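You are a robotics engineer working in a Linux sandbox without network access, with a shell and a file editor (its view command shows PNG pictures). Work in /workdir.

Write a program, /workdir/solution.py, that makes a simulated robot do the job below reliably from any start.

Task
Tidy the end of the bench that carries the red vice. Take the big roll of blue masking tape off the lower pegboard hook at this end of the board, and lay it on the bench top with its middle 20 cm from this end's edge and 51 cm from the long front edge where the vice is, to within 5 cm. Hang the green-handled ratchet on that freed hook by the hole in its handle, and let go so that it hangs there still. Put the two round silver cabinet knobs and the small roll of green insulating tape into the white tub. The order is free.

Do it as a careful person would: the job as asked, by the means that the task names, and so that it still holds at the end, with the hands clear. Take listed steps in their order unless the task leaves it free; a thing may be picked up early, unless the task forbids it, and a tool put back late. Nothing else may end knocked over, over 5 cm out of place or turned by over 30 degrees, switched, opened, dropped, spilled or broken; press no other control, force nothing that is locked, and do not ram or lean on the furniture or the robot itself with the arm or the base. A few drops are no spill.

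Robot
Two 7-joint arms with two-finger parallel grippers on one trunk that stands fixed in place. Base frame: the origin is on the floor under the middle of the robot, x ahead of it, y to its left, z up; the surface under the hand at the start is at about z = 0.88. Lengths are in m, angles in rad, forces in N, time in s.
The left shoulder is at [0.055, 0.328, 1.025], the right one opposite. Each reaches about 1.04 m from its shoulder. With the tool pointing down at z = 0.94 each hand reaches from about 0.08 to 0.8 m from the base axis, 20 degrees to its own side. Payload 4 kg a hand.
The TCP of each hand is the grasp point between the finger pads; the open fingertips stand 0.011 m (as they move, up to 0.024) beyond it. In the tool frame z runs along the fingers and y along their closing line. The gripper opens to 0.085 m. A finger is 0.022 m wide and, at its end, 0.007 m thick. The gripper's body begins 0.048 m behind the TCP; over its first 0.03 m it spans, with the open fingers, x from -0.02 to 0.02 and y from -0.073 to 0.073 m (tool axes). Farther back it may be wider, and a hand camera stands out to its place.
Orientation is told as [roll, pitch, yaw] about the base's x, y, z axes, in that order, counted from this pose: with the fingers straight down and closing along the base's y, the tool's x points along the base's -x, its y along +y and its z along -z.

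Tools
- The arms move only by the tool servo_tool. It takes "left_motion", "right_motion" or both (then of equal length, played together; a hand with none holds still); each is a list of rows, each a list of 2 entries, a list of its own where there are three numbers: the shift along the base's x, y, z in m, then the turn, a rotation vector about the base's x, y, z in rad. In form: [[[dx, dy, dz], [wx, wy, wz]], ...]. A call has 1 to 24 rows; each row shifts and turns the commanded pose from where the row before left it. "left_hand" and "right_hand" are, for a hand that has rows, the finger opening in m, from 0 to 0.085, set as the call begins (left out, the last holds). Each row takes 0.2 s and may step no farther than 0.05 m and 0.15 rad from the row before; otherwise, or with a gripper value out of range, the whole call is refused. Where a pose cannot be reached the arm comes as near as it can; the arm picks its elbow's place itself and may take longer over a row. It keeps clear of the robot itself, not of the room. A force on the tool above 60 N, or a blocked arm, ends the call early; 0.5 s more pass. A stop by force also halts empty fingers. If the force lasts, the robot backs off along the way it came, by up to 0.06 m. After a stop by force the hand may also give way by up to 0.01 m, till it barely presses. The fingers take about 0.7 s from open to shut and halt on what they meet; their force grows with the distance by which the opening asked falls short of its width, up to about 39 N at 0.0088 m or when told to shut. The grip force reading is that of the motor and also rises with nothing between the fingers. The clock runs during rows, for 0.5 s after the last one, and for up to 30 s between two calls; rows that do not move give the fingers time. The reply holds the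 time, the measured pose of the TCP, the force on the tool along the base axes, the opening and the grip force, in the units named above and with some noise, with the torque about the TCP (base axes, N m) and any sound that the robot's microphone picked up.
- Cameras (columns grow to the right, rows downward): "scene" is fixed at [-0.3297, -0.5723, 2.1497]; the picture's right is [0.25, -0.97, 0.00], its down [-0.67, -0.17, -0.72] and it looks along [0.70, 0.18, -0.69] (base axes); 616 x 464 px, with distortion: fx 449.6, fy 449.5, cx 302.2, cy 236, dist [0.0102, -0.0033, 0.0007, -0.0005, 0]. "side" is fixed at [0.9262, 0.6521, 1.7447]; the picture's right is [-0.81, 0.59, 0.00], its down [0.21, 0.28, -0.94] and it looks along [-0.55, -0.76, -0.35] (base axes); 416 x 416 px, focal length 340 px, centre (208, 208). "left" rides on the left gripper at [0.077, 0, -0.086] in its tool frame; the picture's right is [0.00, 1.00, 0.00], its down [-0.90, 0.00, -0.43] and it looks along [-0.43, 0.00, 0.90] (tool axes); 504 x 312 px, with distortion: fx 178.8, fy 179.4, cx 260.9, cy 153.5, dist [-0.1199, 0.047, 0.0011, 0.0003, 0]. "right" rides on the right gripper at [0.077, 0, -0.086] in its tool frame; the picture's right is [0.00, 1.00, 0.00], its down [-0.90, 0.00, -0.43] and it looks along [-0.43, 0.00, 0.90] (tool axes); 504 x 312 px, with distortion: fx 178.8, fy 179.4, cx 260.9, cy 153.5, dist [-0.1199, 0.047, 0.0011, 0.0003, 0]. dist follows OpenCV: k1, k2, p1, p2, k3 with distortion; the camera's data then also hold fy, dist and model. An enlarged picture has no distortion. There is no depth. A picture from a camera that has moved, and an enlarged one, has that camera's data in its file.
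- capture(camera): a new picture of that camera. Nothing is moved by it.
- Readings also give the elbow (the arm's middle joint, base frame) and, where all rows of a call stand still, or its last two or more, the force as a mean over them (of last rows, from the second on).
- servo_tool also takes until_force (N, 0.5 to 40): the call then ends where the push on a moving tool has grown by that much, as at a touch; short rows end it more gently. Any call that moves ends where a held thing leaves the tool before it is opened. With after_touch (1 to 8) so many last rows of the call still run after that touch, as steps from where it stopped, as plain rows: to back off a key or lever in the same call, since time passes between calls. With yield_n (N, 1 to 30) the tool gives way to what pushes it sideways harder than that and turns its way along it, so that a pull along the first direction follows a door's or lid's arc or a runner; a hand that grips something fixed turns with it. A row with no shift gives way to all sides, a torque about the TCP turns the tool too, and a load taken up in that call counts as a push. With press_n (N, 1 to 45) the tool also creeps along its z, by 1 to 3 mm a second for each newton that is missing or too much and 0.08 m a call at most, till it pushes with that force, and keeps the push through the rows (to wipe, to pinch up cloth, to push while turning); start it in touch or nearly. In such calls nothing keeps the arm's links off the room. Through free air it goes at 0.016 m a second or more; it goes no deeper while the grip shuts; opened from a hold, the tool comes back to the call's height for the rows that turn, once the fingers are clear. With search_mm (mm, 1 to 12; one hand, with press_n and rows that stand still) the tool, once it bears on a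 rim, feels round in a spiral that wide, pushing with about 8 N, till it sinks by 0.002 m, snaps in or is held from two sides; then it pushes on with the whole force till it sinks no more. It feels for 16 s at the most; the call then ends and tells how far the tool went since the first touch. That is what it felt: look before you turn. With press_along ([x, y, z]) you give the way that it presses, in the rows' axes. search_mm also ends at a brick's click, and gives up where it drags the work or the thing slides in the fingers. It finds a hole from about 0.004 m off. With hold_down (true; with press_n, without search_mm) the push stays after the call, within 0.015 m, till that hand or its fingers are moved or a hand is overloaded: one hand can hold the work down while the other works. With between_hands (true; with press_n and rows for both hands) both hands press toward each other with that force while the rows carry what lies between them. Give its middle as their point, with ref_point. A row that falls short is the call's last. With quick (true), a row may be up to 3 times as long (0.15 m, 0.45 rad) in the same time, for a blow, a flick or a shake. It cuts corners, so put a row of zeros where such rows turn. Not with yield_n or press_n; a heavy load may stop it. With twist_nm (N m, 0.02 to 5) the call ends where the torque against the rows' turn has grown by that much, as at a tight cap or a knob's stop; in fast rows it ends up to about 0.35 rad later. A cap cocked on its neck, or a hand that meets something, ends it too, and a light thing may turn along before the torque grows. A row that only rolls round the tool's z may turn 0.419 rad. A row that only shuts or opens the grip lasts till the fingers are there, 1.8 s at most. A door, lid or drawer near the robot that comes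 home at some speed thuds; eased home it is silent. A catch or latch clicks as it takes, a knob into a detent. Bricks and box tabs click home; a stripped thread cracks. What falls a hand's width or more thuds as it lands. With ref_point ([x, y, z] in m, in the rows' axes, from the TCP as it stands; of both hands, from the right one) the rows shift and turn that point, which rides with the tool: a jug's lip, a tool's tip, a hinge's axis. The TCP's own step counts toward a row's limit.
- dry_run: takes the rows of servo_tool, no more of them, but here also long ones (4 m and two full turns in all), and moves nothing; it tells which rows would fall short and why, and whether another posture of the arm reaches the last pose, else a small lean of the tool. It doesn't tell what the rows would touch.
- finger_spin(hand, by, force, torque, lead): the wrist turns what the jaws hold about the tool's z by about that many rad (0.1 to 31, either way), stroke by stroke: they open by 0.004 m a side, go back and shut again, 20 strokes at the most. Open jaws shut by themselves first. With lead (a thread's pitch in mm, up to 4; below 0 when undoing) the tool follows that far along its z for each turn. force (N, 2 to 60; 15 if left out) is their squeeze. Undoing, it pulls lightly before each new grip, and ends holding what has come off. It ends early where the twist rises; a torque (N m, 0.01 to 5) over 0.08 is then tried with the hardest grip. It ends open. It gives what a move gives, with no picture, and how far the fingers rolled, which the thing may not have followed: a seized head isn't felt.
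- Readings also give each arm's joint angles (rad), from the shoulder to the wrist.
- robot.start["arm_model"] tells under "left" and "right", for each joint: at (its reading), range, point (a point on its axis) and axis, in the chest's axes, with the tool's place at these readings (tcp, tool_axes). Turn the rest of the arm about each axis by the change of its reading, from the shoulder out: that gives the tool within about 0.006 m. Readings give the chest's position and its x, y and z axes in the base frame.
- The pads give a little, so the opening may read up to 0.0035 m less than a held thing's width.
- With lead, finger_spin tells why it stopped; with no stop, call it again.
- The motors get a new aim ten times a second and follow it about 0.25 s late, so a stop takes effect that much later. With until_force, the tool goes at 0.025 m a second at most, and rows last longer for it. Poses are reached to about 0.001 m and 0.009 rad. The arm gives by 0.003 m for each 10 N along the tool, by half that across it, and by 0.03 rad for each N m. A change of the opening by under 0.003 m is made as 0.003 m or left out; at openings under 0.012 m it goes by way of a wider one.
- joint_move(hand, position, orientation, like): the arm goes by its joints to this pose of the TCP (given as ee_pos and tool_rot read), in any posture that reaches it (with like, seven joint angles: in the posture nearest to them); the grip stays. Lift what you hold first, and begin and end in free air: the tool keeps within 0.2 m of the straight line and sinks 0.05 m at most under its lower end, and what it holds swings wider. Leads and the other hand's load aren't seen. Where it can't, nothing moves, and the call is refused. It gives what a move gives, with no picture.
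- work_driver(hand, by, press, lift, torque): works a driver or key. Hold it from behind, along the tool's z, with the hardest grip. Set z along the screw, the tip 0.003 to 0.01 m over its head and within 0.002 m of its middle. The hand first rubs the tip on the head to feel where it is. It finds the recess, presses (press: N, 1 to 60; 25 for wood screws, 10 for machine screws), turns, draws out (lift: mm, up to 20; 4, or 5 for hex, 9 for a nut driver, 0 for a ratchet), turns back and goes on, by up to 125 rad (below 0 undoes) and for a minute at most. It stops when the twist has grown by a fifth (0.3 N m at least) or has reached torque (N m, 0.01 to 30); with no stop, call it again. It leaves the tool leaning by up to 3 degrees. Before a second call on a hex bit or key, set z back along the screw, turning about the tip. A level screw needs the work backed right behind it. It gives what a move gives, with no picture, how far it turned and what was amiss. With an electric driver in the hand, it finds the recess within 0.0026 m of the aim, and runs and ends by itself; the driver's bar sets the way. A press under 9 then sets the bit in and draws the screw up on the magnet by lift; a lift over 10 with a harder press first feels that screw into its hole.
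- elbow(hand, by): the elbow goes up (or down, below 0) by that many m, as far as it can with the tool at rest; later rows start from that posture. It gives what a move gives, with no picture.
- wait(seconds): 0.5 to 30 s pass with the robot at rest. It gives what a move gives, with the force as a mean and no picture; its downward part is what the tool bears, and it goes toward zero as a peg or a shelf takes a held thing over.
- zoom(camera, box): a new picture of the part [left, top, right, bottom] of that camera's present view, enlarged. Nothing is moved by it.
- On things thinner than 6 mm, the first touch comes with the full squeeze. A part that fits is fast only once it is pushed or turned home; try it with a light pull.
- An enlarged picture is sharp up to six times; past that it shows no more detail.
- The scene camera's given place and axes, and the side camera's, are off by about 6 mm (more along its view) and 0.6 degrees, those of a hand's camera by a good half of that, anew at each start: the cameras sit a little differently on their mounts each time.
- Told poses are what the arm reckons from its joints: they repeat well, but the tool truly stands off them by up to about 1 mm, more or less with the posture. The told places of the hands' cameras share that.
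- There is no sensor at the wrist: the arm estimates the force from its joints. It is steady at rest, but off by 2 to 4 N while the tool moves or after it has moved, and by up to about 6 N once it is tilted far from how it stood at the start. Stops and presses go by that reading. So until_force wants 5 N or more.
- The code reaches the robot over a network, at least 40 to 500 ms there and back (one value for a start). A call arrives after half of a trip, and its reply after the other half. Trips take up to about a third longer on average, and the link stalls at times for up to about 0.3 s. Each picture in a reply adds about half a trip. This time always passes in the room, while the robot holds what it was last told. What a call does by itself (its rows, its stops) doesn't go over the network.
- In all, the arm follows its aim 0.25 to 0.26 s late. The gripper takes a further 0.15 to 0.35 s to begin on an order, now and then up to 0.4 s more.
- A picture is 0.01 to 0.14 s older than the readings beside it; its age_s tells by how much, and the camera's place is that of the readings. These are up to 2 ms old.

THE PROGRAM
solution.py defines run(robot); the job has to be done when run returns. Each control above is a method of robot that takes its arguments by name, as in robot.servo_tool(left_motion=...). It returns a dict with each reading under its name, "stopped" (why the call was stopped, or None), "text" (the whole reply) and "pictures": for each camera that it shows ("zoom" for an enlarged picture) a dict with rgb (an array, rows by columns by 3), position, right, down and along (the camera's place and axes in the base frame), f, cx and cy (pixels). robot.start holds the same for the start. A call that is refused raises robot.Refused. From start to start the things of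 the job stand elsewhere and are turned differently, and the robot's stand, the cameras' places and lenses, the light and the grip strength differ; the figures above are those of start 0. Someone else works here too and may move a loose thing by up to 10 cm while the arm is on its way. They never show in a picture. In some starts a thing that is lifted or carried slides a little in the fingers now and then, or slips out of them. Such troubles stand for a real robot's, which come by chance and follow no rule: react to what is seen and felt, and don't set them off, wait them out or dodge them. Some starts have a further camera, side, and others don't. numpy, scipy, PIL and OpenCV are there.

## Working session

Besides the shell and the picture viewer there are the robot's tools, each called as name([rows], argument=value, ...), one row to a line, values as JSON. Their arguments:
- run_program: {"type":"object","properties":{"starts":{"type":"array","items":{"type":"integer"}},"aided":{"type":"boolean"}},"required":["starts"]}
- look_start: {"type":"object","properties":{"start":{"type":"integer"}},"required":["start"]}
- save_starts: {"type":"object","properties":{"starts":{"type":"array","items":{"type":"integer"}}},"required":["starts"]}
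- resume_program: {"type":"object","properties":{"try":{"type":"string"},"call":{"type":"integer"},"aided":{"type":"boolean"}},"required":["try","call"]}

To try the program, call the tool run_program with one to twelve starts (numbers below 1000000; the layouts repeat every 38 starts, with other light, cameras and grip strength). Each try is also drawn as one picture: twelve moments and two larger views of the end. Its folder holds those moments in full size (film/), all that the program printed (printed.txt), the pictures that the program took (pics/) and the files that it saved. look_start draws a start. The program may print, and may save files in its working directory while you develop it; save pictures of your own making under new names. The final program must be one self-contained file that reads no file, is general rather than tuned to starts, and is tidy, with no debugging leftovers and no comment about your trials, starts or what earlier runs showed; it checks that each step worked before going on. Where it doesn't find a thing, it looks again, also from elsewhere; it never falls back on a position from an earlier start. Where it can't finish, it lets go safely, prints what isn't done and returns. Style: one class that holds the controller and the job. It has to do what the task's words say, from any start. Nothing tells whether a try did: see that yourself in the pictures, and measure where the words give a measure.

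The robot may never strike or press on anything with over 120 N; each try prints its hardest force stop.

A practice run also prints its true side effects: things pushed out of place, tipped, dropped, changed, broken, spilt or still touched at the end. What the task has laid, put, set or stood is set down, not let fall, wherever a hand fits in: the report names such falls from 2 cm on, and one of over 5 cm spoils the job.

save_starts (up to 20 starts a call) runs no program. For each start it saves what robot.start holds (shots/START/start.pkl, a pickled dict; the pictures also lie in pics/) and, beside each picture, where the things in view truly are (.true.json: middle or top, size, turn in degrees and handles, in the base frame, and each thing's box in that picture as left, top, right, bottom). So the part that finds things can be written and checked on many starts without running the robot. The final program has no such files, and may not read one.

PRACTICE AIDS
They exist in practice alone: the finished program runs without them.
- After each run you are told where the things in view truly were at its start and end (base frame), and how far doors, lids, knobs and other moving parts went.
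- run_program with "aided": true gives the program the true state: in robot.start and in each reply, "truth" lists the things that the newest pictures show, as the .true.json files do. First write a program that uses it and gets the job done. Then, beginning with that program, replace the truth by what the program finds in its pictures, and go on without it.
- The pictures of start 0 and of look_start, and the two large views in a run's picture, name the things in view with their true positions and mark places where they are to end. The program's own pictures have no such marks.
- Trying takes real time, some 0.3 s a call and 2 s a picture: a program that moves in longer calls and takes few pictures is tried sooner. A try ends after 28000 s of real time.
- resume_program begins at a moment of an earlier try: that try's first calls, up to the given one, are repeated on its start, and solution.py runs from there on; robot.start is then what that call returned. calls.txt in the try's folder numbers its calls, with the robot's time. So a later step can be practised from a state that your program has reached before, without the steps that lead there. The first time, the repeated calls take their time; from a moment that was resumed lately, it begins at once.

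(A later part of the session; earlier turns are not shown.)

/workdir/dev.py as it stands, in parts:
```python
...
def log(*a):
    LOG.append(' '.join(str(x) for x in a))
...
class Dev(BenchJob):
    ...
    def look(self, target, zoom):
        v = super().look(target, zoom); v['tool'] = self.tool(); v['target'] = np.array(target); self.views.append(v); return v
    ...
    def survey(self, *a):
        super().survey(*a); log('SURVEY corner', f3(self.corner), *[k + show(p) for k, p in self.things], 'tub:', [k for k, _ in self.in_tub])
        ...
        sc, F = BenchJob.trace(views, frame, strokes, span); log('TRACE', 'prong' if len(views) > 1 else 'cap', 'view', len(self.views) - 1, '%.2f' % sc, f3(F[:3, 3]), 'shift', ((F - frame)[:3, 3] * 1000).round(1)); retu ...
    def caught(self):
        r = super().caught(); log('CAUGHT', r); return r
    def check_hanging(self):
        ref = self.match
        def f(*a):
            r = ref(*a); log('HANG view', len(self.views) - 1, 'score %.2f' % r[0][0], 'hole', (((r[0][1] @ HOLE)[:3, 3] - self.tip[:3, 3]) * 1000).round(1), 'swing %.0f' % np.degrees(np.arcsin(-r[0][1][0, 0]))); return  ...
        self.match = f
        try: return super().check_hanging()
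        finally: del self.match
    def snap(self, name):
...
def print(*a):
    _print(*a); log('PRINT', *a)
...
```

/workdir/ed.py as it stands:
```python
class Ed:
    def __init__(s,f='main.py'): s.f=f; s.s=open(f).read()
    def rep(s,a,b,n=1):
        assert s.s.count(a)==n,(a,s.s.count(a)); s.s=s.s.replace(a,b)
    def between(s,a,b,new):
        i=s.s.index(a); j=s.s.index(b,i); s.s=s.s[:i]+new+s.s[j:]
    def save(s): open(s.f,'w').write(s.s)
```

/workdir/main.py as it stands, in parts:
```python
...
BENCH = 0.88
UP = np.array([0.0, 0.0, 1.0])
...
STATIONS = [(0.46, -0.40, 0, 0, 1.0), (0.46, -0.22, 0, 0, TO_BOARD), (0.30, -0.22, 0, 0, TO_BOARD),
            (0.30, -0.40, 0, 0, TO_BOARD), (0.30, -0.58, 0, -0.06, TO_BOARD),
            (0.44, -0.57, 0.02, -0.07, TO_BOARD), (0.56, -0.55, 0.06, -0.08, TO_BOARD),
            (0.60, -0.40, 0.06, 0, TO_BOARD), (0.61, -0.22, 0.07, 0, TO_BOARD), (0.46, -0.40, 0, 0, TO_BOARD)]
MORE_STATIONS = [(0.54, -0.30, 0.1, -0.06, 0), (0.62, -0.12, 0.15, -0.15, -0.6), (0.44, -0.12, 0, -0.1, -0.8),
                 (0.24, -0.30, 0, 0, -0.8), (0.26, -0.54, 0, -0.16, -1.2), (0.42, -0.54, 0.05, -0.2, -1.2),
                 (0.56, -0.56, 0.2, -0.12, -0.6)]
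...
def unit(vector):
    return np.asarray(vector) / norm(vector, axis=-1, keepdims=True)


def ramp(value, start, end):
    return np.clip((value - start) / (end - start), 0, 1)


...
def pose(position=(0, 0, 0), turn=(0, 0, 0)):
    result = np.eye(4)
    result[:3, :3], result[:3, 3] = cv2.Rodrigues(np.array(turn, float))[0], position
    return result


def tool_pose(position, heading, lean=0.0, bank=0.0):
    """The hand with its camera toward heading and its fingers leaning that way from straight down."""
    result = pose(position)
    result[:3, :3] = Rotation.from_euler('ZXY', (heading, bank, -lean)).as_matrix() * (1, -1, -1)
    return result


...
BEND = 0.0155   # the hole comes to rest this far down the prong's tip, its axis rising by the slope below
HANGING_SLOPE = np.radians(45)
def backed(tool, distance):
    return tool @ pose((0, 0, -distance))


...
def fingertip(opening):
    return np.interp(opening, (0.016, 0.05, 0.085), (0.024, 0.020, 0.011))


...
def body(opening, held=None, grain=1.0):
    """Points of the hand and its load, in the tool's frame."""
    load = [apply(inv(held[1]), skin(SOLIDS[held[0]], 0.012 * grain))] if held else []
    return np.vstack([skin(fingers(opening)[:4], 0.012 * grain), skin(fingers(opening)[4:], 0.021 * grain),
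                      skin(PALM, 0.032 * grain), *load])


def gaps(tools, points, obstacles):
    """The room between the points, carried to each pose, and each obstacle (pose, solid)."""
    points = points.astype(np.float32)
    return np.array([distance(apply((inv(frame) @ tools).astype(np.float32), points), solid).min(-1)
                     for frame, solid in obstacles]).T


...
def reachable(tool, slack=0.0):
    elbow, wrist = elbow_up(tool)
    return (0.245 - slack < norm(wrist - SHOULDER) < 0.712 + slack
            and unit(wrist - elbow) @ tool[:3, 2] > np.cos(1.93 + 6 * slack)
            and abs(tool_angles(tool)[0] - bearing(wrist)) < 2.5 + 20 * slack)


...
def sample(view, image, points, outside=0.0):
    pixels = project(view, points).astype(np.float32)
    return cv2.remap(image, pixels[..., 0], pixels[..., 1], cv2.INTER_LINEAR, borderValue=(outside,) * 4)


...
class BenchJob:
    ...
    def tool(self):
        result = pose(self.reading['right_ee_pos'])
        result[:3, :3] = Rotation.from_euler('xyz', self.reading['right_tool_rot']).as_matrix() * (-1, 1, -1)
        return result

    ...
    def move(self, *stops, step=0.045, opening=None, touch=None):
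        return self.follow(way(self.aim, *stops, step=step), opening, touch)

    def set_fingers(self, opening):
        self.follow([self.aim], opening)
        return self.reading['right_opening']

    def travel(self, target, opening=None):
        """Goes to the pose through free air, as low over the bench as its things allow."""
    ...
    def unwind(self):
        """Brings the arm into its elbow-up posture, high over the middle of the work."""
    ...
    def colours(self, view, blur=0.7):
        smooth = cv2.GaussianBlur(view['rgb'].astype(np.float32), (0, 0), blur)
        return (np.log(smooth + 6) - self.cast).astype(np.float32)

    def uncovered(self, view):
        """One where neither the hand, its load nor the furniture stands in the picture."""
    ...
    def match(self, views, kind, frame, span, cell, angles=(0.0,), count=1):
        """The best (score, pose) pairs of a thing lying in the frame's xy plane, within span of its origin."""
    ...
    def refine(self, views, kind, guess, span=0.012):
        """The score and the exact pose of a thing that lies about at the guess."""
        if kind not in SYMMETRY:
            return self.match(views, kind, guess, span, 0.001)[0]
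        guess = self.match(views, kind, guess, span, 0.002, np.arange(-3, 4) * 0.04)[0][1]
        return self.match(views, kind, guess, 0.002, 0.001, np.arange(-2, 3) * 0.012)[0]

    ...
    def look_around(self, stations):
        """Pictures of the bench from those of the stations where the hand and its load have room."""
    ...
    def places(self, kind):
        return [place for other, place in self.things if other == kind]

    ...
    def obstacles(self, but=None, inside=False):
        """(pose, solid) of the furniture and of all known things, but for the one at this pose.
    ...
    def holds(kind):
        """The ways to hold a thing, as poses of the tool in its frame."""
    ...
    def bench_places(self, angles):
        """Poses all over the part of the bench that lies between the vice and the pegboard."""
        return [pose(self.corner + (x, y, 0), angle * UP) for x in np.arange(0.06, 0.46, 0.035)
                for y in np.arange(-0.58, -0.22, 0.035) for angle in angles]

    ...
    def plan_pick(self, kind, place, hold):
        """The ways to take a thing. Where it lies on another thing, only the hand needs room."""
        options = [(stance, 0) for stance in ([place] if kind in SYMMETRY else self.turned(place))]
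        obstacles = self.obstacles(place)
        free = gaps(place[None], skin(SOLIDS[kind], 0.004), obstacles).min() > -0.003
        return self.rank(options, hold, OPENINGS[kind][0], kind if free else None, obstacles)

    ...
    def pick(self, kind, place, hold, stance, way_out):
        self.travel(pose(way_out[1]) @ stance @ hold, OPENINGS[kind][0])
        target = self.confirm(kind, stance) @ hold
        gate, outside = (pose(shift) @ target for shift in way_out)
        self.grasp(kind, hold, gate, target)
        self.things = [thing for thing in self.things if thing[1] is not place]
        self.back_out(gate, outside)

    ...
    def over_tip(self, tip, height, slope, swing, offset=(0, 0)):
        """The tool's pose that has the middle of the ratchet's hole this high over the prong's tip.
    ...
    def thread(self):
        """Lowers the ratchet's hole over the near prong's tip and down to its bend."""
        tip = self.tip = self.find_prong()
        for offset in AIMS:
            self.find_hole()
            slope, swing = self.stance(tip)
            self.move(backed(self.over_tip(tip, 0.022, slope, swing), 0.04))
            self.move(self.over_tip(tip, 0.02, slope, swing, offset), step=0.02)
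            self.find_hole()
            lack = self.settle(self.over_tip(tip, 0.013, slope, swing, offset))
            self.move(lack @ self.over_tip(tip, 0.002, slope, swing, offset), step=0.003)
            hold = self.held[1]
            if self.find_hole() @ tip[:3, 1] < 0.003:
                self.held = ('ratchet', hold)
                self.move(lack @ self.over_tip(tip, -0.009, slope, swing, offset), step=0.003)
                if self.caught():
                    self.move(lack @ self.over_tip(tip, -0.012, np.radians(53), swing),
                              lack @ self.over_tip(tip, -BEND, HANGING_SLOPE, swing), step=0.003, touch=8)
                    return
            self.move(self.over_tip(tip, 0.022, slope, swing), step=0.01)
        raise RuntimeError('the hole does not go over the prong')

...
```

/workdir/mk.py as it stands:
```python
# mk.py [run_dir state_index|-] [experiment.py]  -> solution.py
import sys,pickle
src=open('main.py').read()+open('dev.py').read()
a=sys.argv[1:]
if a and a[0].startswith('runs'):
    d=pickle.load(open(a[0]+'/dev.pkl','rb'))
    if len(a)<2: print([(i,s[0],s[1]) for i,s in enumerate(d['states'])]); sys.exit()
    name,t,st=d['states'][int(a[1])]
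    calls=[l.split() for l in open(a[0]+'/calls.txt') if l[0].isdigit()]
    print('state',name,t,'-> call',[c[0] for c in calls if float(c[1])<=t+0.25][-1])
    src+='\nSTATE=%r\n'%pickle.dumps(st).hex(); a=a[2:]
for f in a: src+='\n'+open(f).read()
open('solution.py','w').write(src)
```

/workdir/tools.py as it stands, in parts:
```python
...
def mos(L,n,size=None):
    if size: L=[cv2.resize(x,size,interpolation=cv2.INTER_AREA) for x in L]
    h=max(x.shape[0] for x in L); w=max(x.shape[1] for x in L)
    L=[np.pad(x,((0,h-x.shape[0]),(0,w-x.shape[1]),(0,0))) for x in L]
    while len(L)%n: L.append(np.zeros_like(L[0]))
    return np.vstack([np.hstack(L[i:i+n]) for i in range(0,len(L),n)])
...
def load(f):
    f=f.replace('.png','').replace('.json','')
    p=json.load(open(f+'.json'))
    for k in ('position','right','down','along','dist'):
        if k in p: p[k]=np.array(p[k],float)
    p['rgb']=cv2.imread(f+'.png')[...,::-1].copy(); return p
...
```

```bash
cd /workdir && python3 - <<'EOF'
from ed import Ed
e=Ed()
e.rep('''                if self.caught():
                    self.move(lack @ self.over_tip(tip, -0.012, np.radians(53), swing),
                              lack @ self.over_tip(tip, -BEND, HANGING_SLOPE, swing), step=0.003, touch=8)
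                    return
''','''                if (play := self.caught()) is not None:
                    self.move(*(play @ lack @ self.over_tip(tip, *stage, swing, offset) for stage in
                                ((-0.009, slope), (-0.012, np.radians(53)), (-BEND, HANGING_SLOPE))),
                              step=0.003, touch=8)
                    return
''')
e.between("    def caught(self):","    def check_hanging",'''    def caught(self):
        """Draws the ratchet away a little. If the prong holds it back, gives the shift that centres the hole on it."""
        start, away = self.aim, (self.tool() @ inv(self.held[1]))[:3, 0]
        if self.move(pose(0.009 * away) @ start, step=0.0015, touch=6):
            return pose(max(0, (self.aim - start)[:3, 3] @ away - 0.0013) * away)
        self.move(start)
        return None

''')
e.save()
e=Ed('dev.py')
e.rep("log('CAUGHT', r); return r","log('CAUGHT', r is not None, r is not None and (norm(r[:3, 3]) * 1000).round(1)); return r")
e.save()
EOF
cat > e_tip.py <<'EOF'
def EXPERIMENT(j):
    rng = np.random.default_rng(int(abs(j.lens['f']) * 1e4) % 100000)
    j.unwind(); j.survey(); data = {'before': len(j.views)}
    for place in list(j.places('knob')):
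        try:
            lean = -0.6
            hold = backed(tool_pose((0.01 * np.sin(lean), 0, 0.0025 + 0.011 * abs(np.sin(lean))), 0, lean), fingertip(0.032))
            j.pick('knob', place, hold, *j.plan_pick('knob', place, hold)[0][1:])
            tools = [tool_pose(p[:3, 3] + 0.05 * UP, h, 1.1) for p in j.bench_places([0]) for h in (-2.2, -1.6, -1.0, -0.4, 0.2)]
            tools = np.array([t for t in tools if reachable(t) and reachable(pose(0.12 * UP) @ t)])
            room = gaps(tools, body(0.045, j.held), j.obstacles()).min(1)
            t = tools[rng.choice(np.argsort(-room)[:max(3, int((room > 0.04).sum()))])]
            j.travel(pose(0.12 * UP) @ t); j.move(t); j.held = None; j.set_fingers(0.06); j.move(pose(0.12 * UP) @ t)
            j.things.append(('knob', pose((t @ pose((0, 0, 0.02)))[:3, 3] * (1, 1, 0) + BENCH * UP)))
        except Exception as e: print('exp', e)
    j.unwind(); data['a'] = len(j.views); j.look_around(STATIONS); data['b'] = len(j.views); j.look_around(MORE_STATIONS); data['c'] = len(j.views)
    j.unwind(); truth = [t for t in j.robot.capture(camera='right')['truth'] if 'knob' in str(t)]
    if not data.get('printed'): print(str(truth[0])[:300])
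    data['truth'] = truth; data['close'] = []
    for t in truth:
        c = np.array(t['centre']); place = pose((*c[:2], BENCH))
        for hold in (j.holds('knob')[k] for k in (0, 0, 2)):
            plans = j.plan_pick('knob', place, hold)
            if plans:
                _, st, out = plans[rng.integers(len(plans))]
                try: j.travel(pose(out[1]) @ st @ hold, 0.041); j.look(place[:3, 3] + 0.015 * UP, 3); data['close'].append((len(j.views) - 1, c))
                except Exception as e: print('exp', e)
    pickle.dump(data, open('tip.pkl', 'wb'))
EOF
python3 mk.py e_tip.py; python3 -c "
import json;print(str([t for t in json.load(open('shots/24/pics/000_right.true.json'))][:2])[:700])"
```

```text
['time_s', 'things']
```

run_program(starts=[100,104,109,117,122,129,133,140], aided=true)

```text
start 100: the program ran to its end; ended at 151 s after 84 calls; force stops 0; side effects: cabinet knob was let fall 3 cm into its place; picture: runs/055_start100/film.png
truly, at the start (base frame, m): masking tape middle [0.352, -0.844, 1.591], turned -11.0 degrees; ratchet middle [0.47, -0.573, 0.896], turned -25.0 degrees; bottom right pegboard hook top [0.352, -0.811, 1.629], turned 180.0 degrees; insulating tape middle [0.386, -0.202, 0.889], turned -55.0 degrees; weighing tub inside top [0.58, -0.364, 0.883], turned 12.0 degrees; cabinet knob middle [0.371, -0.347, 0.892], turned 85.0 degrees; cabinet knob middle [0.279, -0.551, 0.892], turned -117.0 degrees; vice jaw middle [0.29, -0.147, 0.958], slid to 0.0 (shut 0.0, open 0.064); weighing tub middle [0.58, -0.364, 0.905], turned 12.0 degrees; vice screw handle middle [0.266, -0.057, 0.93], turned to 0.0 degrees (shut 0.0, open 3840.0); bench grinder wheels middle [0.72, -0.48, 1.005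], turned to 0.0 degrees (shut 0.0, open 180.0); bench grinder switch middle [0.72, -0.405, 0.908], turned to -7.0 degrees (shut -7.0, open 7.0)
truly, at the end (base frame, m): masking tape middle [0.352, -0.844, 1.591], turned -11.0 degrees; ratchet middle [0.47, -0.573, 0.896], turned -25.0 degrees; bottom right pegboard hook top [0.352, -0.811, 1.629], turned 180.0 degrees; insulating tape middle [0.386, -0.202, 0.889], turned -55.0 degrees; weighing tub inside top [0.58, -0.364, 0.883], turned 12.0 degrees; cabinet knob middle [0.387, -0.439, 0.892], turned 83.0 degrees; cabinet knob middle [0.621, -0.747, 0.892], turned -159.0 degrees; bench grinder wheels middle [0.72, -0.48, 1.005], turned to 0.0 degrees (shut 0.0, open 180.0); bench grinder switch middle [0.72, -0.405, 0.908], turned to -7.0 degrees (shut -7.0, open 7.0); weighing tub middle [0.58, -0.364, 0.905], turned 12.0 degrees
truly, parts that move: vice jaw slides from 0 (shut) to 64 (open) mm: 0 at the start, 0 to 0 on the way, 0 at the end; vice screw handle turns from 0 (shut) to 3840 (open) degrees: 0 at the start, 0 to 0 on the way, 0 at the end; bench grinder wheels turns from 0 (shut) to 180 (open) degrees: 0 at the start, 0 to 0 on the way, 0 at the end; bench grinder switch turns from -7 (shut) to 7 (open) degrees: -7 at the start, -7 to -7 on the way, -7 at the end
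exp the fingers did not shut on the knob
{'name': 'cabinet knob', 'centre': [0.387, -0.439, 0.892], 'size': [0.032, 0.031, 0.025], 'yaw': 83.0, 'tilt': 0, 'foot_top_z': [0.88, 0.905]}

start 104: the program ran to its end; ended at 185 s after 91 calls; force stops 0; side effects: cabinet knob was let fall 3 cm into its place; picture: runs/055_start104/film.png
truly, at the start (base frame, m): masking tape middle [0.402, -0.794, 1.591], turned -11.0 degrees; ratchet middle [0.37, -0.518, 0.896], turned 0.0 degrees; bottom right pegboard hook top [0.402, -0.761, 1.629], turned 180.0 degrees; insulating tape middle [0.558, -0.161, 0.889], turned -79.0 degrees; weighing tub inside top [0.529, -0.307, 0.883], turned 108.0 degrees; cabinet knob middle [0.511, -0.545, 0.892], turned 0.0 degrees; cabinet knob middle [0.42, -0.463, 0.892], turned -168.0 degrees; weighing tub middle [0.529, -0.307, 0.905], turned 108.0 degrees; vice jaw middle [0.34, -0.097, 0.958], slid to 0.0 (shut 0.0, open 0.064); vice screw handle middle [0.316, -0.007, 0.93], turned to 0.0 degrees (shut 0.0, open 3840.0); bench grinder wheels middle [0.77, -0.43, 1.005], turned to 0.0 degrees (shut 0.0, open 180.0)
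truly, at the end (base frame, m): masking tape middle [0.402, -0.794, 1.591], turned -11.0 degrees; ratchet middle [0.37, -0.518, 0.896], turned 0.0 degrees; bottom right pegboard hook top [0.402, -0.761, 1.629], turned 180.0 degrees; insulating tape middle [0.558, -0.161, 0.889], turned -79.0 degrees; weighing tub inside top [0.529, -0.307, 0.883], turned 108.0 degrees; cabinet knob middle [0.424, -0.698, 0.892], turned 75.0 degrees; cabinet knob middle [0.632, -0.617, 0.892], turned -74.0 degrees; bench grinder wheels middle [0.77, -0.43, 1.005], turned to 0.0 degrees (shut 0.0, open 180.0); bench grinder switch middle [0.77, -0.355, 0.908], turned to -7.0 degrees (shut -7.0, open 7.0); weighing tub middle [0.529, -0.307, 0.905], turned 108.0 degrees; vice screw handle middle [0.316, -0.007, 0.93], turned to 0.0 degrees (shut 0.0, open 3840.0)
truly, parts that move: vice jaw slides from 0 (shut) to 64 (open) mm: 0 at the start, 0 to 0 on the way, 0 at the end; vice screw handle turns from 0 (shut) to 3840 (open) degrees: 0 at the start, 0 to 0 on the way, 0 at the end; bench grinder wheels turns from 0 (shut) to 180 (open) degrees: 0 at the start, 0 to 0 on the way, 0 at the end; bench grinder switch turns from -7 (shut) to 7 (open) degrees: -7 at the start, -7 to -7 on the way, -7 at the end
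{'name': 'cabinet knob', 'centre': [0.424, -0.698, 0.892], 'size': [0.032, 0.031, 0.025], 'yaw': 75.0, 'tilt': 114, 'foot_top_z': [0.871, 0.913]}

start 109: the program ran to its end; ended at 156 s after 81 calls; force stops 0; side effects: cabinet knob was let fall 3 cm into its place; picture: runs/055_start109/film.png
truly, at the start (base frame, m): masking tape middle [0.402, -0.844, 1.591], turned -11.0 degrees; ratchet middle [0.467, -0.6, 0.896], turned 14.0 degrees; bottom right pegboard hook top [0.402, -0.811, 1.629], turned 180.0 degrees; insulating tape middle [0.5, -0.212, 0.889], turned 124.0 degrees; weighing tub inside top [0.465, -0.395, 0.883], turned -36.0 degrees; cabinet knob middle [0.315, -0.475, 0.892], turned -125.0 degrees; cabinet knob middle [0.319, -0.359, 0.892], turned -97.0 degrees; weighing tub middle [0.465, -0.395, 0.905], turned -36.0 degrees; vice jaw middle [0.34, -0.147, 0.958], slid to 0.0 (shut 0.0, open 0.064); vice screw handle middle [0.316, -0.057, 0.93], turned to 0.0 degrees (shut 0.0, open 3840.0); bench grinder wheels middle [0.77, -0.48, 1.005], turned to 0.0 degrees (shut 0.0, open 180.0)
truly, at the end (base frame, m): masking tape middle [0.402, -0.844, 1.591], turned -11.0 degrees; ratchet middle [0.467, -0.6, 0.896], turned 14.0 degrees; bottom right pegboard hook top [0.402, -0.811, 1.629], turned 180.0 degrees; insulating tape middle [0.5, -0.212, 0.889], turned 124.0 degrees; weighing tub inside top [0.465, -0.395, 0.883], turned -36.0 degrees; cabinet knob middle [0.679, -0.727, 0.892], turned -31.0 degrees; cabinet knob middle [0.244, -0.409, 0.892], turned -97.0 degrees; weighing tub middle [0.465, -0.395, 0.905], turned -36.0 degrees; vice jaw middle [0.34, -0.147, 0.958], slid to 0.0 (shut 0.0,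 open 0.064); vice screw handle middle [0.316, -0.057, 0.93], turned to 0.0 degrees (shut 0.0, open 3840.0)
truly, parts that move: vice jaw slides from 0 (shut) to 64 (open) mm: 0 at the start, 0 to 0 on the way, 0 at the end; vice screw handle turns from 0 (shut) to 3840 (open) degrees: 0 at the start, 0 to 0 on the way, 0 at the end; bench grinder wheels turns from 0 (shut) to 180 (open) degrees: 0 at the start, 0 to 0 on the way, 0 at the end; bench grinder switch turns from -7 (shut) to 7 (open) degrees: -7 at the start, -7 to -7 on the way, -7 at the end
exp the fingers did not shut on the knob
{'name': 'cabinet knob', 'centre': [0.679, -0.727, 0.892], 'size': [0.032, 0.031, 0.025], 'yaw': -31.0, 'tilt': 0, 'foot_top_z': [0.88, 0.905]}

start 117: the program ran to its end; ended at 188 s after 89 calls; force stops 0; side effects: cabinet knob was let fall 3 cm into its place; cabinet knob was let fall 3 cm into its place; picture: runs/055_start117/film.png
truly, at the start (base frame, m): masking tape middle [0.452, -0.844, 1.591], turned -11.0 degrees; ratchet middle [0.569, -0.563, 0.896], turned 174.0 degrees; bottom right pegboard hook top [0.452, -0.811, 1.629], turned 180.0 degrees; insulating tape middle [0.605, -0.369, 0.889], turned -24.0 degrees; weighing tub inside top [0.675, -0.234, 0.883], turned -179.0 degrees; cabinet knob middle [0.487, -0.228, 0.892], turned -162.0 degrees; cabinet knob middle [0.296, -0.624, 0.892], turned -156.0 degrees; vice jaw middle [0.39, -0.147, 0.958], slid to 0.0 (shut 0.0, open 0.064); vice screw handle middle [0.366, -0.057, 0.93], turned to 0.0 degrees (shut 0.0, open 3840.0); weighing tub middle [0.675, -0.234, 0.905], turned -179.0 degrees
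truly, at the end (base frame, m): masking tape middle [0.452, -0.844, 1.591], turned -11.0 degrees; ratchet middle [0.569, -0.563, 0.896], turned 174.0 degrees; bottom right pegboard hook top [0.452, -0.811, 1.629], turned 180.0 degrees; insulating tape middle [0.605, -0.369, 0.889], turned -24.0 degrees; weighing tub inside top [0.675, -0.234, 0.883], turned -179.0 degrees; cabinet knob middle [0.456, -0.811, 0.892], turned 151.0 degrees; cabinet knob middle [0.423, -0.582, 0.892], turned 29.0 degrees; bench grinder wheels middle [0.82, -0.48, 1.005], turned to 0.0 degrees (shut 0.0, open 180.0); vice jaw middle [0.39, -0.147, 0.958], slid to 0.0 (shut 0.0, open 0.064); vice screw handle middle [0.366, -0.057, 0.93], turned to 0.0 degrees (shut 0.0, open 3840.0); weighing tub middle [0.675, -0.234, 0.905], turned -179.0 degrees; bench grinder switch middle [0.82, -0.405, 0.908], turned to -7.0 degrees (shut -7.0, open 7.0)
truly, parts that move: vice jaw slides from 0 (shut) to 64 (open) mm: 0 at the start, 0 to 0 on the way, 0 at the end; vice screw handle turns from 0 (shut) to 3840 (open) degrees: 0 at the start, 0 to 0 on the way, 0 at the end; bench grinder wheels turns from 0 (shut) to 180 (open) degrees: 0 at the start, 0 to 0 on the way, 0 at the end; bench grinder switch turns from -7 (shut) to 7 (open) degrees: -7 at the start, -7 to -7 on the way, -7 at the end
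{'name': 'cabinet knob', 'centre': [0.456, -0.811, 0.892], 'size': [0.032, 0.031, 0.025], 'yaw': 151.0, 'tilt': 0, 'foot_top_z': [0.88, 0.905]}

start 122: the program ran to its end; ended at 161 s after 83 calls; force stops 0; side effects: cabinet knob was let fall 3 cm into its place; picture: runs/055_start122/film.png
truly, at the start (base frame, m): masking tape middle [0.352, -0.844, 1.591], turned -11.0 degrees; ratchet middle [0.319, -0.575, 0.896], turned 7.0 degrees; bottom right pegboard hook top [0.352, -0.811, 1.629], turned 180.0 degrees; insulating tape middle [0.469, -0.221, 0.889], turned 5.0 degrees; weighing tub inside top [0.417, -0.366, 0.883], turned -124.0 degrees; cabinet knob middle [0.506, -0.585, 0.892], turned 62.0 degrees; cabinet knob middle [0.211, -0.27, 0.892], turned -158.0 degrees; weighing tub middle [0.417, -0.366, 0.905], turned -124.0 degrees; vice jaw middle [0.29, -0.147, 0.958], slid to 0.0 (shut 0.0, open 0.064); vice screw handle middle [0.266, -0.057, 0.93], turned to 0.0 degrees (shut 0.0, open 3840.0); bench grinder wheels middle [0.72, -0.48, 1.005], turned to 0.0 degrees (shut 0.0, open 180.0); bench grinder switch middle [0.72, -0.405, 0.908], turned to -7.0 degrees (shut -7.0, open 7.0)
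truly, at the end (base frame, m): masking tape middle [0.352, -0.844, 1.591], turned -11.0 degrees; ratchet middle [0.319, -0.575, 0.896], turned 7.0 degrees; bottom right pegboard hook top [0.352, -0.811, 1.629], turned 180.0 degrees; insulating tape middle [0.469, -0.221, 0.889], turned 5.0 degrees; weighing tub inside top [0.417, -0.366, 0.883], turned -124.0 degrees; cabinet knob middle [0.354, -0.731, 0.892], turned -151.0 degrees; cabinet knob middle [0.211, -0.27, 0.892], turned -158.0 degrees; vice jaw middle [0.29, -0.147, 0.958], slid to 0.0 (shut 0.0, open 0.064); vice screw handle middle [0.266, -0.057, 0.93], turned to 0.0 degrees (shut 0.0, open 3840.0); weighing tub middle [0.417, -0.366, 0.905], turned -124.0 degrees
truly, parts that move: vice jaw slides from 0 (shut) to 64 (open) mm: 0 at the start, 0 to 0 on the way, 0 at the end; vice screw handle turns from 0 (shut) to 3840 (open) degrees: 0 at the start, 0 to 0 on the way, 0 at the end; bench grinder wheels turns from 0 (shut) to 180 (open) degrees: 0 at the start, 0 to 0 on the way, 0 at the end; bench grinder switch turns from -7 (shut) to 7 (open) degrees: -7 at the start, -7 to -7 on the way, -7 at the end
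exp list index out of range
{'name': 'cabinet knob', 'centre': [0.354, -0.731, 0.892], 'size': [0.032, 0.031, 0.025], 'yaw': -151.0, 'tilt': 0, 'foot_top_z': [0.88, 0.905]}

start 129: the program ran to its end; ended at 159 s after 83 calls; force stops 0; side effects: bench knob was dropped, not set down; cabinet knob was let fall 9 cm into its place; cabinet knob was let fall 3 cm into its place; picture: runs/055_start129/film.png
truly, at the start (base frame, m): masking tape middle [0.552, -0.844, 1.591], turned -11.0 degrees; ratchet middle [0.457, -0.502, 0.896], turned -26.0 degrees; bottom right pegboard hook top [0.552, -0.811, 1.629], turned 180.0 degrees; insulating tape middle [0.793, -0.218, 0.889], turned -128.0 degrees; weighing tub inside top [0.651, -0.223, 0.883], turned -17.0 degrees; cabinet knob middle [0.366, -0.213, 0.892], turned -176.0 degrees; cabinet knob middle [0.665, -0.463, 0.892], turned 106.0 degrees; vice jaw middle [0.49, -0.147, 0.958], slid to 0.0 (shut 0.0, open 0.064); vice screw handle middle [0.466, -0.057, 0.93], turned to 0.0 degrees (shut 0.0, open 3840.0); weighing tub middle [0.651, -0.223, 0.905], turned -17.0 degrees
truly, at the end (base frame, m): masking tape middle [0.552, -0.844, 1.591], turned -11.0 degrees; ratchet middle [0.457, -0.502, 0.896], turned -26.0 degrees; bottom right pegboard hook top [0.552, -0.811, 1.629], turned 180.0 degrees; insulating tape middle [0.793, -0.218, 0.889], turned -128.0 degrees; weighing tub inside top [0.651, -0.223, 0.883], turned -17.0 degrees; cabinet knob middle [0.375, -0.398, 0.892], turned -136.0 degrees; cabinet knob middle [0.732, -0.488, 0.892], turned -165.0 degrees; vice jaw middle [0.49, -0.147, 0.958], slid to 0.0 (shut 0.0, open 0.064); weighing tub middle [0.651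, -0.223, 0.905], turned -17.0 degrees; vice screw handle middle [0.466, -0.057, 0.93], turned to 0.0 degrees (shut 0.0, open 3840.0)
truly, parts that move: vice jaw slides from 0 (shut) to 64 (open) mm: 0 at the start, 0 to 0 on the way, 0 at the end; vice screw handle turns from 0 (shut) to 3840 (open) degrees: 0 at the start, 0 to 0 on the way, 0 at the end; bench grinder wheels turns from 0 (shut) to 180 (open) degrees: 0 at the start, 0 to 0 on the way, 0 at the end; bench grinder switch turns from -7 (shut) to 7 (open) degrees: -7 at the start, -7 to -7 on the way, -7 at the end
exp the knob slipped from the fingers
{'name': 'cabinet knob', 'centre': [0.375, -0.398, 0.892], 'size': [0.032, 0.031, 0.025], 'yaw': -136.0, 'tilt': 0, 'foot_top_z': [0.88, 0.905]}

start 133: the program ran to its end; ended at 180 s after 84 calls; force stops 0; side effects: cabinet knob was let fall 3 cm into its place; picture: runs/055_start133/film.png
truly, at the start (base frame, m): masking tape middle [0.402, -0.794, 1.591], turned -11.0 degrees; ratchet middle [0.378, -0.502, 0.896], turned -171.0 degrees; bottom right pegboard hook top [0.402, -0.761, 1.629], turned 180.0 degrees; insulating tape middle [0.487, -0.197, 0.889], turned -54.0 degrees; weighing tub inside top [0.534, -0.345, 0.883], turned -81.0 degrees; cabinet knob middle [0.376, -0.297, 0.892], turned -33.0 degrees; cabinet knob middle [0.292, -0.616, 0.892], turned 44.0 degrees; weighing tub middle [0.534, -0.345, 0.905], turned -81.0 degrees; vice jaw middle [0.34, -0.097, 0.958], slid to 0.0 (shut 0.0, open 0.064); vice screw handle middle [0.316, -0.007, 0.93], turned to 0.0 degrees (shut 0.0, open 3840.0); bench grinder wheels middle [0.77, -0.43, 1.005], turned to 0.0 degrees (shut 0.0, open 180.0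)
truly, at the end (base frame, m): masking tape middle [0.402, -0.794, 1.591], turned -11.0 degrees; ratchet middle [0.378, -0.502, 0.896], turned -171.0 degrees; bottom right pegboard hook top [0.402, -0.761, 1.629], turned 180.0 degrees; insulating tape middle [0.487, -0.197, 0.889], turned -54.0 degrees; weighing tub inside top [0.534, -0.345, 0.883], turned -81.0 degrees; cabinet knob middle [0.376, -0.297, 0.892], turned -33.0 degrees; cabinet knob middle [0.485, -0.718, 0.892], turned 174.0 degrees; weighing tub middle [0.534, -0.345, 0.905], turned -81.0 degrees; vice screw handle middle [0.316, -0.007, 0.93], turned to 0.0 degrees (shut 0.0, open 3840.0); bench grinder wheels middle [0.77, -0.43, 1.005], turned to 0.0 degrees (shut 0.0, open 180.0)
truly, parts that move: vice jaw slides from 0 (shut) to 64 (open) mm: 0 at the start, 0 to 0 on the way, 0 at the end; vice screw handle turns from 0 (shut) to 3840 (open) degrees: 0 at the start, 0 to 0 on the way, 0 at the end; bench grinder wheels turns from 0 (shut) to 180 (open) degrees: 0 at the start, 0 to 0 on the way, 0 at the end; bench grinder switch turns from -7 (shut) to 7 (open) degrees: -7 at the start, -7 to -7 on the way, -7 at the end
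exp the knob is not where it was seen before
{'name': 'cabinet knob', 'centre': [0.376, -0.297, 0.892], 'size': [0.032, 0.031, 0.025], 'yaw': -33.0, 'tilt': 0, 'foot_top_z': [0.88, 0.905]}

start 140: the program ran to its end; ended at 149 s after 83 calls; force stops 0; side effects: cabinet knob was let fall 3 cm into its place; picture: runs/055_start140/film.png
truly, at the start (base frame, m): masking tape middle [0.402, -0.794, 1.591], turned -11.0 degrees; ratchet middle [0.417, -0.534, 0.896], turned 163.0 degrees; bottom right pegboard hook top [0.402, -0.761, 1.629], turned 180.0 degrees; insulating tape middle [0.685, -0.329, 0.889], turned 80.0 degrees; weighing tub inside top [0.571, -0.234, 0.883], turned -80.0 degrees; cabinet knob middle [0.405, -0.422, 0.892], turned 58.0 degrees; cabinet knob middle [0.424, -0.254, 0.892], turned -28.0 degrees; vice jaw middle [0.34, -0.097, 0.958], slid to 0.0 (shut 0.0, open 0.064); weighing tub middle [0.571, -0.234, 0.905], turned -80.0 degrees; vice screw handle middle [0.316, -0.007, 0.93], turned to 0.0 degrees (shut 0.0, open 3840.0); bench grinder wheels middle [0.77, -0.43, 1.005], turned to 0.0 degrees (shut 0.0, open 180.0)
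truly, at the end (base frame, m): masking tape middle [0.402, -0.794, 1.591], turned -11.0 degrees; ratchet middle [0.417, -0.534, 0.896], turned 163.0 degrees; bottom right pegboard hook top [0.402, -0.761, 1.629], turned 180.0 degrees; insulating tape middle [0.685, -0.329, 0.889], turned 80.0 degrees; weighing tub inside top [0.571, -0.234, 0.883], turned -80.0 degrees; cabinet knob middle [0.362, -0.775, 0.892], turned 28.0 degrees; cabinet knob middle [0.424, -0.254, 0.892], turned -28.0 degrees; weighing tub middle [0.571, -0.234, 0.905], turned -80.0 degrees; vice jaw middle [0.34, -0.097, 0.958], slid to 0.0 (shut 0.0, open 0.064); vice screw handle middle [0.316, -0.007, 0.93], turned to 0.0 degrees (shut 0.0, open 3840.0); bench grinder switch middle [0.77, -0.355, 0.908], turned to -7.0 degrees (shut -7.0, open 7.0); bench grinder wheels middle [0.77, -0.43, 1.005], turned to 0.0 degrees (shut 0.0, open 180.0)
truly, parts that move: vice jaw slides from 0 (shut) to 64 (open) mm: 0 at the start, 0 to 0 on the way, 0 at the end; vice screw handle turns from 0 (shut) to 3840 (open) degrees: 0 at the start, 0 to 0 on the way, 0 at the end; bench grinder wheels turns from 0 (shut) to 180 (open) degrees: 0 at the start, 0 to 0 on the way, 0 at the end; bench grinder switch turns from -7 (shut) to 7 (open) degrees: -7 at the start, -7 to -7 on the way, -7 at the end
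exp the fingers touched something on their way to the knob
{'name': 'cabinet knob', 'centre': [0.362, -0.775, 0.892], 'size': [0.032, 0.031, 0.025], 'yaw': 28.0, 'tilt': 0, 'foot_top_z': [0.88, 0.905]}
```

```bash
cd /workdir; cat > tipd.py <<'EOF'
import pickle,glob,cv2,numpy as np
from main import *
def samples(runs='05[56]'):
    for d in sorted(glob.glob(f'runs/{runs}_start*')):
        try: t=pickle.load(open(d+'/tip.pkl','rb'))
        except Exception: continue
        yield d,t,pickle.load(open(d+'/dev.pkl','rb'))
if __name__=='__main__':
    from tools import mos
    ims=[]
    for d,t,D in samples():
        print(d,[(k['centre'][:2],k['tilt']) for k in t['truth']],len(t['close']))
        for k in t['truth']:
            if k['tilt']>20:
                P=np.array(k['centre']); V=D['views']
                sv=sorted(V[t['a']:t['c']],key=lambda v:unit(P-v['camera'][:3,3])[2])[:3]+[V[i] for i,c in t['close'] if norm(c-P)<0.01]
                for v in (sv+sv)[:6]:
                    x,y=np.meshgrid(np.arange(-80,80)*0.0004,np.arange(80,-80,-1)*0.0004)
                    ims.append(sample(v,v['rgb'],np.dstack([x,y,0*x])+P)[...,::-1].copy())
    cv2.imwrite('tmp.png',mos(ims,6))
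EOF
python3 tipd.py
```

```text
runs/055_start100 [([0.387, -0.439], 0), ([0.621, -0.747], 114)] 4
runs/055_start104 [([0.424, -0.698], 114), ([0.632, -0.617], 114)] 6
runs/055_start109 [([0.679, -0.727], 0), ([0.244, -0.409], 0)] 3
runs/055_start117 [([0.456, -0.811], 0), ([0.423, -0.582], 0)] 4
runs/055_start122 [([0.354, -0.731], 0), ([0.211, -0.27], 0)] 5
runs/055_start129 [([0.375, -0.398], 0), ([0.732, -0.488], 0)] 3
runs/055_start133 [([0.376, -0.297], 0), ([0.485, -0.718], 0)] 6
runs/055_start140 [([0.362, -0.775], 0), ([0.424, -0.254], 0)] 4
```

View /workdir/tmp.png

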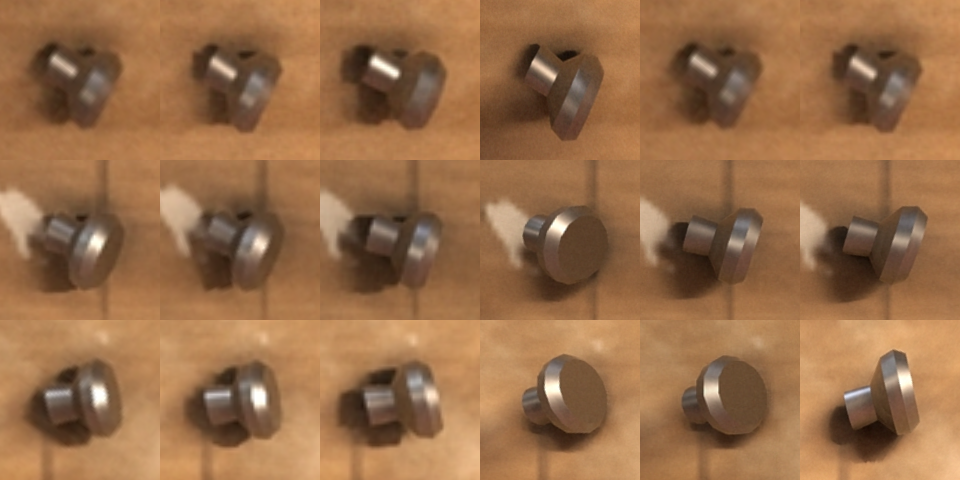

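```bash
cd /workdir && cat > e2.py <<'EOF'
from ed import Ed
e=Ed()
e.rep("""    'tub': [('box', (-0.069, -0.055, 0), (0.069, 0.055, 0.05))],
""","""    'fallen knob': [('z', (-0.016, -0.016, 0), (0.016, 0.016, 0.03))],
    'tub': [('box', (-0.069, -0.055, 0), (0.069, 0.055, 0.05))],
""")
e.rep("""    'tub': [('pale', 0.05, 0.7,""","""    'fallen knob': [('grey', 0.028, 0.45, 'bar', (-0.003, 0.006, 0.011)),
                    ('grey', 0.016, 0.3, 'bar', (-0.015, -0.006, 0.005)),
                    ('grey', 0.014, -0.2, 'bar', (0.009, 0.015, 0.01)),
                    ('grey', 0.006, -0.5, 'band', (0.019, 0.024)),
                    ('light', 0.012, -0.4, 'band', (0, 0.016)),
                    ('light', 0.006, 0.4, 'band', (0.019, 0.024)),
                    ('edge', 0.012, 0.3, 'sides', (-0.015, -0.006, 0.007)),
                    ('edge', 0.015, 0.2, 'circle', (0.001, 0.016))],
    'tub': [('pale', 0.05, 0.7,""")
e.rep("""    if name == 'edge':
        slope =""","""    if name == 'light':
        return g
    if name == 'edge':
        slope =""")
e.rep("'knob': 0.025, 'tub': 0.096","'knob': 0.025, 'fallen knob': 0.025, 'tub': 0.096")
e.rep("SYMMETRY = {'tub'","SYMMETRY = {'fallen knob': 2 * np.pi, 'tub'")
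e.save()
EOF
python3 e2.py; cat > tipo.py <<'EOF'
import sys; from tipd import *; from off1 import job
import main
def sets():
    for d,t,D in samples(): yield d,D,D['views'][t['a']:t['b']],t['truth'],[(D['views'][i],c) for i,c in t['close']]
    D=pickle.load(open('runs/054_start29/dev.pkl','rb'))
    for a in (256,): yield '29',D,D['views'][a:a+20],[{'centre':[0.35,-0.556,0.892],'tilt':114}],[]
K='fallen knob'
for d,D,V,truth,close in sets():
    j=job(0); j.mount,j.cast,j.corner=D['mount'],D['cast'],D['corner']
    r=j.match(V,K,pose(j.corner+(0.33,-0.34,0)),(0.34,0.35),0.002,np.arange(16)*np.pi/8,8)
    txt=d[-8:]
    for sc,P in r[:5]:
        k=min(truth,key=lambda k:norm(P[:2,3]-k['centre'][:2])); e=norm(P[:2,3]-k['centre'][:2])
        txt+=' | %.2f'%sc+(' %s e%.0f a%.0f up%.2f'%('F' if k['tilt']>20 else 'U',e*1e3,np.degrees(np.arctan2(P[1,0],P[0,0])),j.refine(V,'knob',P,0.006)[0]) if e<0.02 else ' @%d,%d'%tuple((P[:2,3]-j.corner[:2])*100))
    for v,c in close:
        if [k for k in truth if norm(c-k['centre'])<0.01][0]['tilt']>20:
            sc,P=j.match([v],K,pose((*c[:2],BENCH)),0.015,0.001,np.arange(32)*np.pi/16)[0]; txt+='\n     close %.2f e%.0f a%.0f'%(sc,norm(P[:2,3]-c[:2])*1e3,np.degrees(np.arctan2(P[1,0],P[0,0])))
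    print(txt)
EOF
python3 tipo.py
```

```text
start100 | 1.57 @44,-40 | 1.47 @19,-16 | 1.39 @44,-22 | 1.36 @8,-16 | 1.23 @55,-24
     close 0.73 e7 a-11
start104 | 1.71 @44,-23 | 1.58 @19,-16 | 1.53 @8,-16 | 1.32 @56,-24 | 1.32 @21,1
     close 0.69 e11 a-34
     close 0.78 e1 a-23
     close 0.77 e2 a-146
     close 0.74 e1 a11
     close 0.68 e2 a-79
     close 0.84 e1 a11
start109 | 1.68 @44,-22 | 1.45 @8,-16 | 1.34 @19,-16 | 1.33 @5,0 | 1.23 @48,-23
start117 | 1.62 @46,-22 | 1.42 @19,-16 | 1.39 @8,-16 | 1.19 @21,1 | 1.18 @6,1
start122 | 1.74 @45,-22 | 1.52 @44,-40 | 1.30 @8,-16 | 1.29 @19,-16 | 1.27 @21,0
start129 | 1.55 @19,-16 | 1.54 @44,-23 | 1.40 @8,-16 | 1.28 @6,0 | 1.24 @67,-12
start133 | 1.70 @44,-23 | 1.49 @19,-16 | 1.40 @8,-16 | 1.26 @21,1 | 1.25 @55,-24
start140 | 1.65 @44,-23 | 1.43 @8,-16 | 1.42 @19,-16 | 1.33 @50,-25 | 1.30 @56,-24
29 | 1.59 @45,-25 | 1.56 @19,-16 | 1.54 @50,-25 | 1.45 @8,-16 | 1.33 @21,1
```

```bash
cd /workdir && python3 - <<'EOF'
from ed import Ed
e=Ed()
e.rep("""    if name == 'light':
        return g
""","""    if name == 'shade':
        return ramp(cv2.GaussianBlur(g, (0, 0), 0.02 / cell) - g, 0.03, 0.25)
""")
e.rep("""                    ('light', 0.012, -0.4, 'band', (0, 0.016)),
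                    ('light', 0.006, 0.4, 'band', (0.019, 0.024)),
""","""                    ('shade', 0.012, 0.3, 'band', (0, 0.016)),
                    ('shade', 0.006, -0.2, 'band', (0.019, 0.024)),
""")
e.save()
EOF
python3 tipo.py
```

```text
start100 | 0.96 U e4 a180 up0.93 | 0.88 @25,-38 | 0.82 F e8 a0 up0.44 | 0.82 @29,-40 | 0.80 @0,-55
     close 0.79 e7 a-11
start104 | 0.88 @9,-40 | 0.85 F e6 a0 up0.41 | 0.84 F e2 a23 up0.49 | 0.82 @14,-40 | 0.80 @4,0
     close 0.78 e11 a-34
     close 0.83 e1 a-23
     close 0.82 e1 a-146
     close 0.81 e1 a11
     close 0.76 e3 a11
     close 0.83 e1 a11
start109 | 0.96 @19,-45 | 0.95 @23,-44 | 0.94 U e1 a-67 up0.80 | 0.87 U e8 a-158 up0.73 | 0.79 @0,-27
start117 | 0.87 U e1 a-67 up0.80 | 0.85 U e18 a135 up0.36 | 0.79 @49,-2 | 0.78 @23,-39 | 0.77 @35,-40
start122 | 0.95 @9,-42 | 0.93 @13,-41 | 0.86 U e7 a-23 up0.76 | 0.83 @0,-54 | 0.82 @17,-41
start129 | 0.99 @4,-30 | 0.92 U e2 a-67 up0.80 | 0.88 @8,-32 | 0.79 U e7 a-90 up0.69 | 0.77 @47,-46
start133 | 0.88 U e8 a-158 up0.76 | 0.87 U e3 a-135 up0.96 | 0.86 @20,-38 | 0.85 @25,-37 | 0.82 @9,-40
start140 | 0.91 U e12 a158 up0.41 | 0.86 @24,-43 | 0.85 U e1 a180 up0.85 | 0.84 @29,-44 | 0.82 @0,-32
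29 | 0.89 F e3 a23 up0.54 | 0.81 @30,-20 | 0.78 @52,-49 | 0.73 @67,-2 | 0.69 @47,-47
```

```bash
cd /workdir && cat > tipv.py <<'EOF'
from tipd import *; from off1 import job
from tools import mos
ims=[]
S=[(D,D['views'][t['a']:t['b']],t['truth']) for d,t,D in samples() if d[-3:] in('100','104')]
D=pickle.load(open('runs/054_start29/dev.pkl','rb')); S.append((D,D['views'][256:266],[{'centre':[0.35,-0.556,0.892],'tilt':114}]))
for D,V,truth in S:
    j=job(0); j.mount,j.cast,j.corner=D['mount'],D['cast'],D['corner']; cell=0.002
    x,y=np.meshgrid(np.arange(0,0.6,cell),np.arange(-0.7,0,cell)); pts=np.dstack([x,y,0*x])+j.corner; s0=s1=s2=0
    for v in V:
        c=sample(v,j.colours(v,0.9),pts); m=cv2.erode(sample(v,j.uncovered(v),pts),np.ones((3,3)))
        g=c[...,2]; g=g-cv2.GaussianBlur(g*m,(0,0),10)/(cv2.GaussianBlur(m,(0,0),10)+1e-4)
        w=m*unit(pts-v['camera'][:3,3])[...,2]**12; s0+=w; s1+=w*g; s2+=w*g*g
    sd=np.sqrt(np.maximum(s2/(s0+1e-4)-(s1/(s0+1e-4))**2,0)); im=cv2.cvtColor((np.clip(sd/0.3,0,1)*255).astype(np.uint8),cv2.COLOR_GRAY2BGR)
    for k in truth: cv2.circle(im,tuple(((np.array(k['centre'][:2])-j.corner[:2]-(0,-0.7))/cell).astype(int)),18,(0,0,255) if k['tilt']>20 else (0,255,0),1)
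    ims.append(cv2.resize(im,None,fx=1.3,fy=1.3))
cv2.imwrite('tmp.png',mos(ims,3))
EOF
python3 tipv.py
```

```text
(no output)
```

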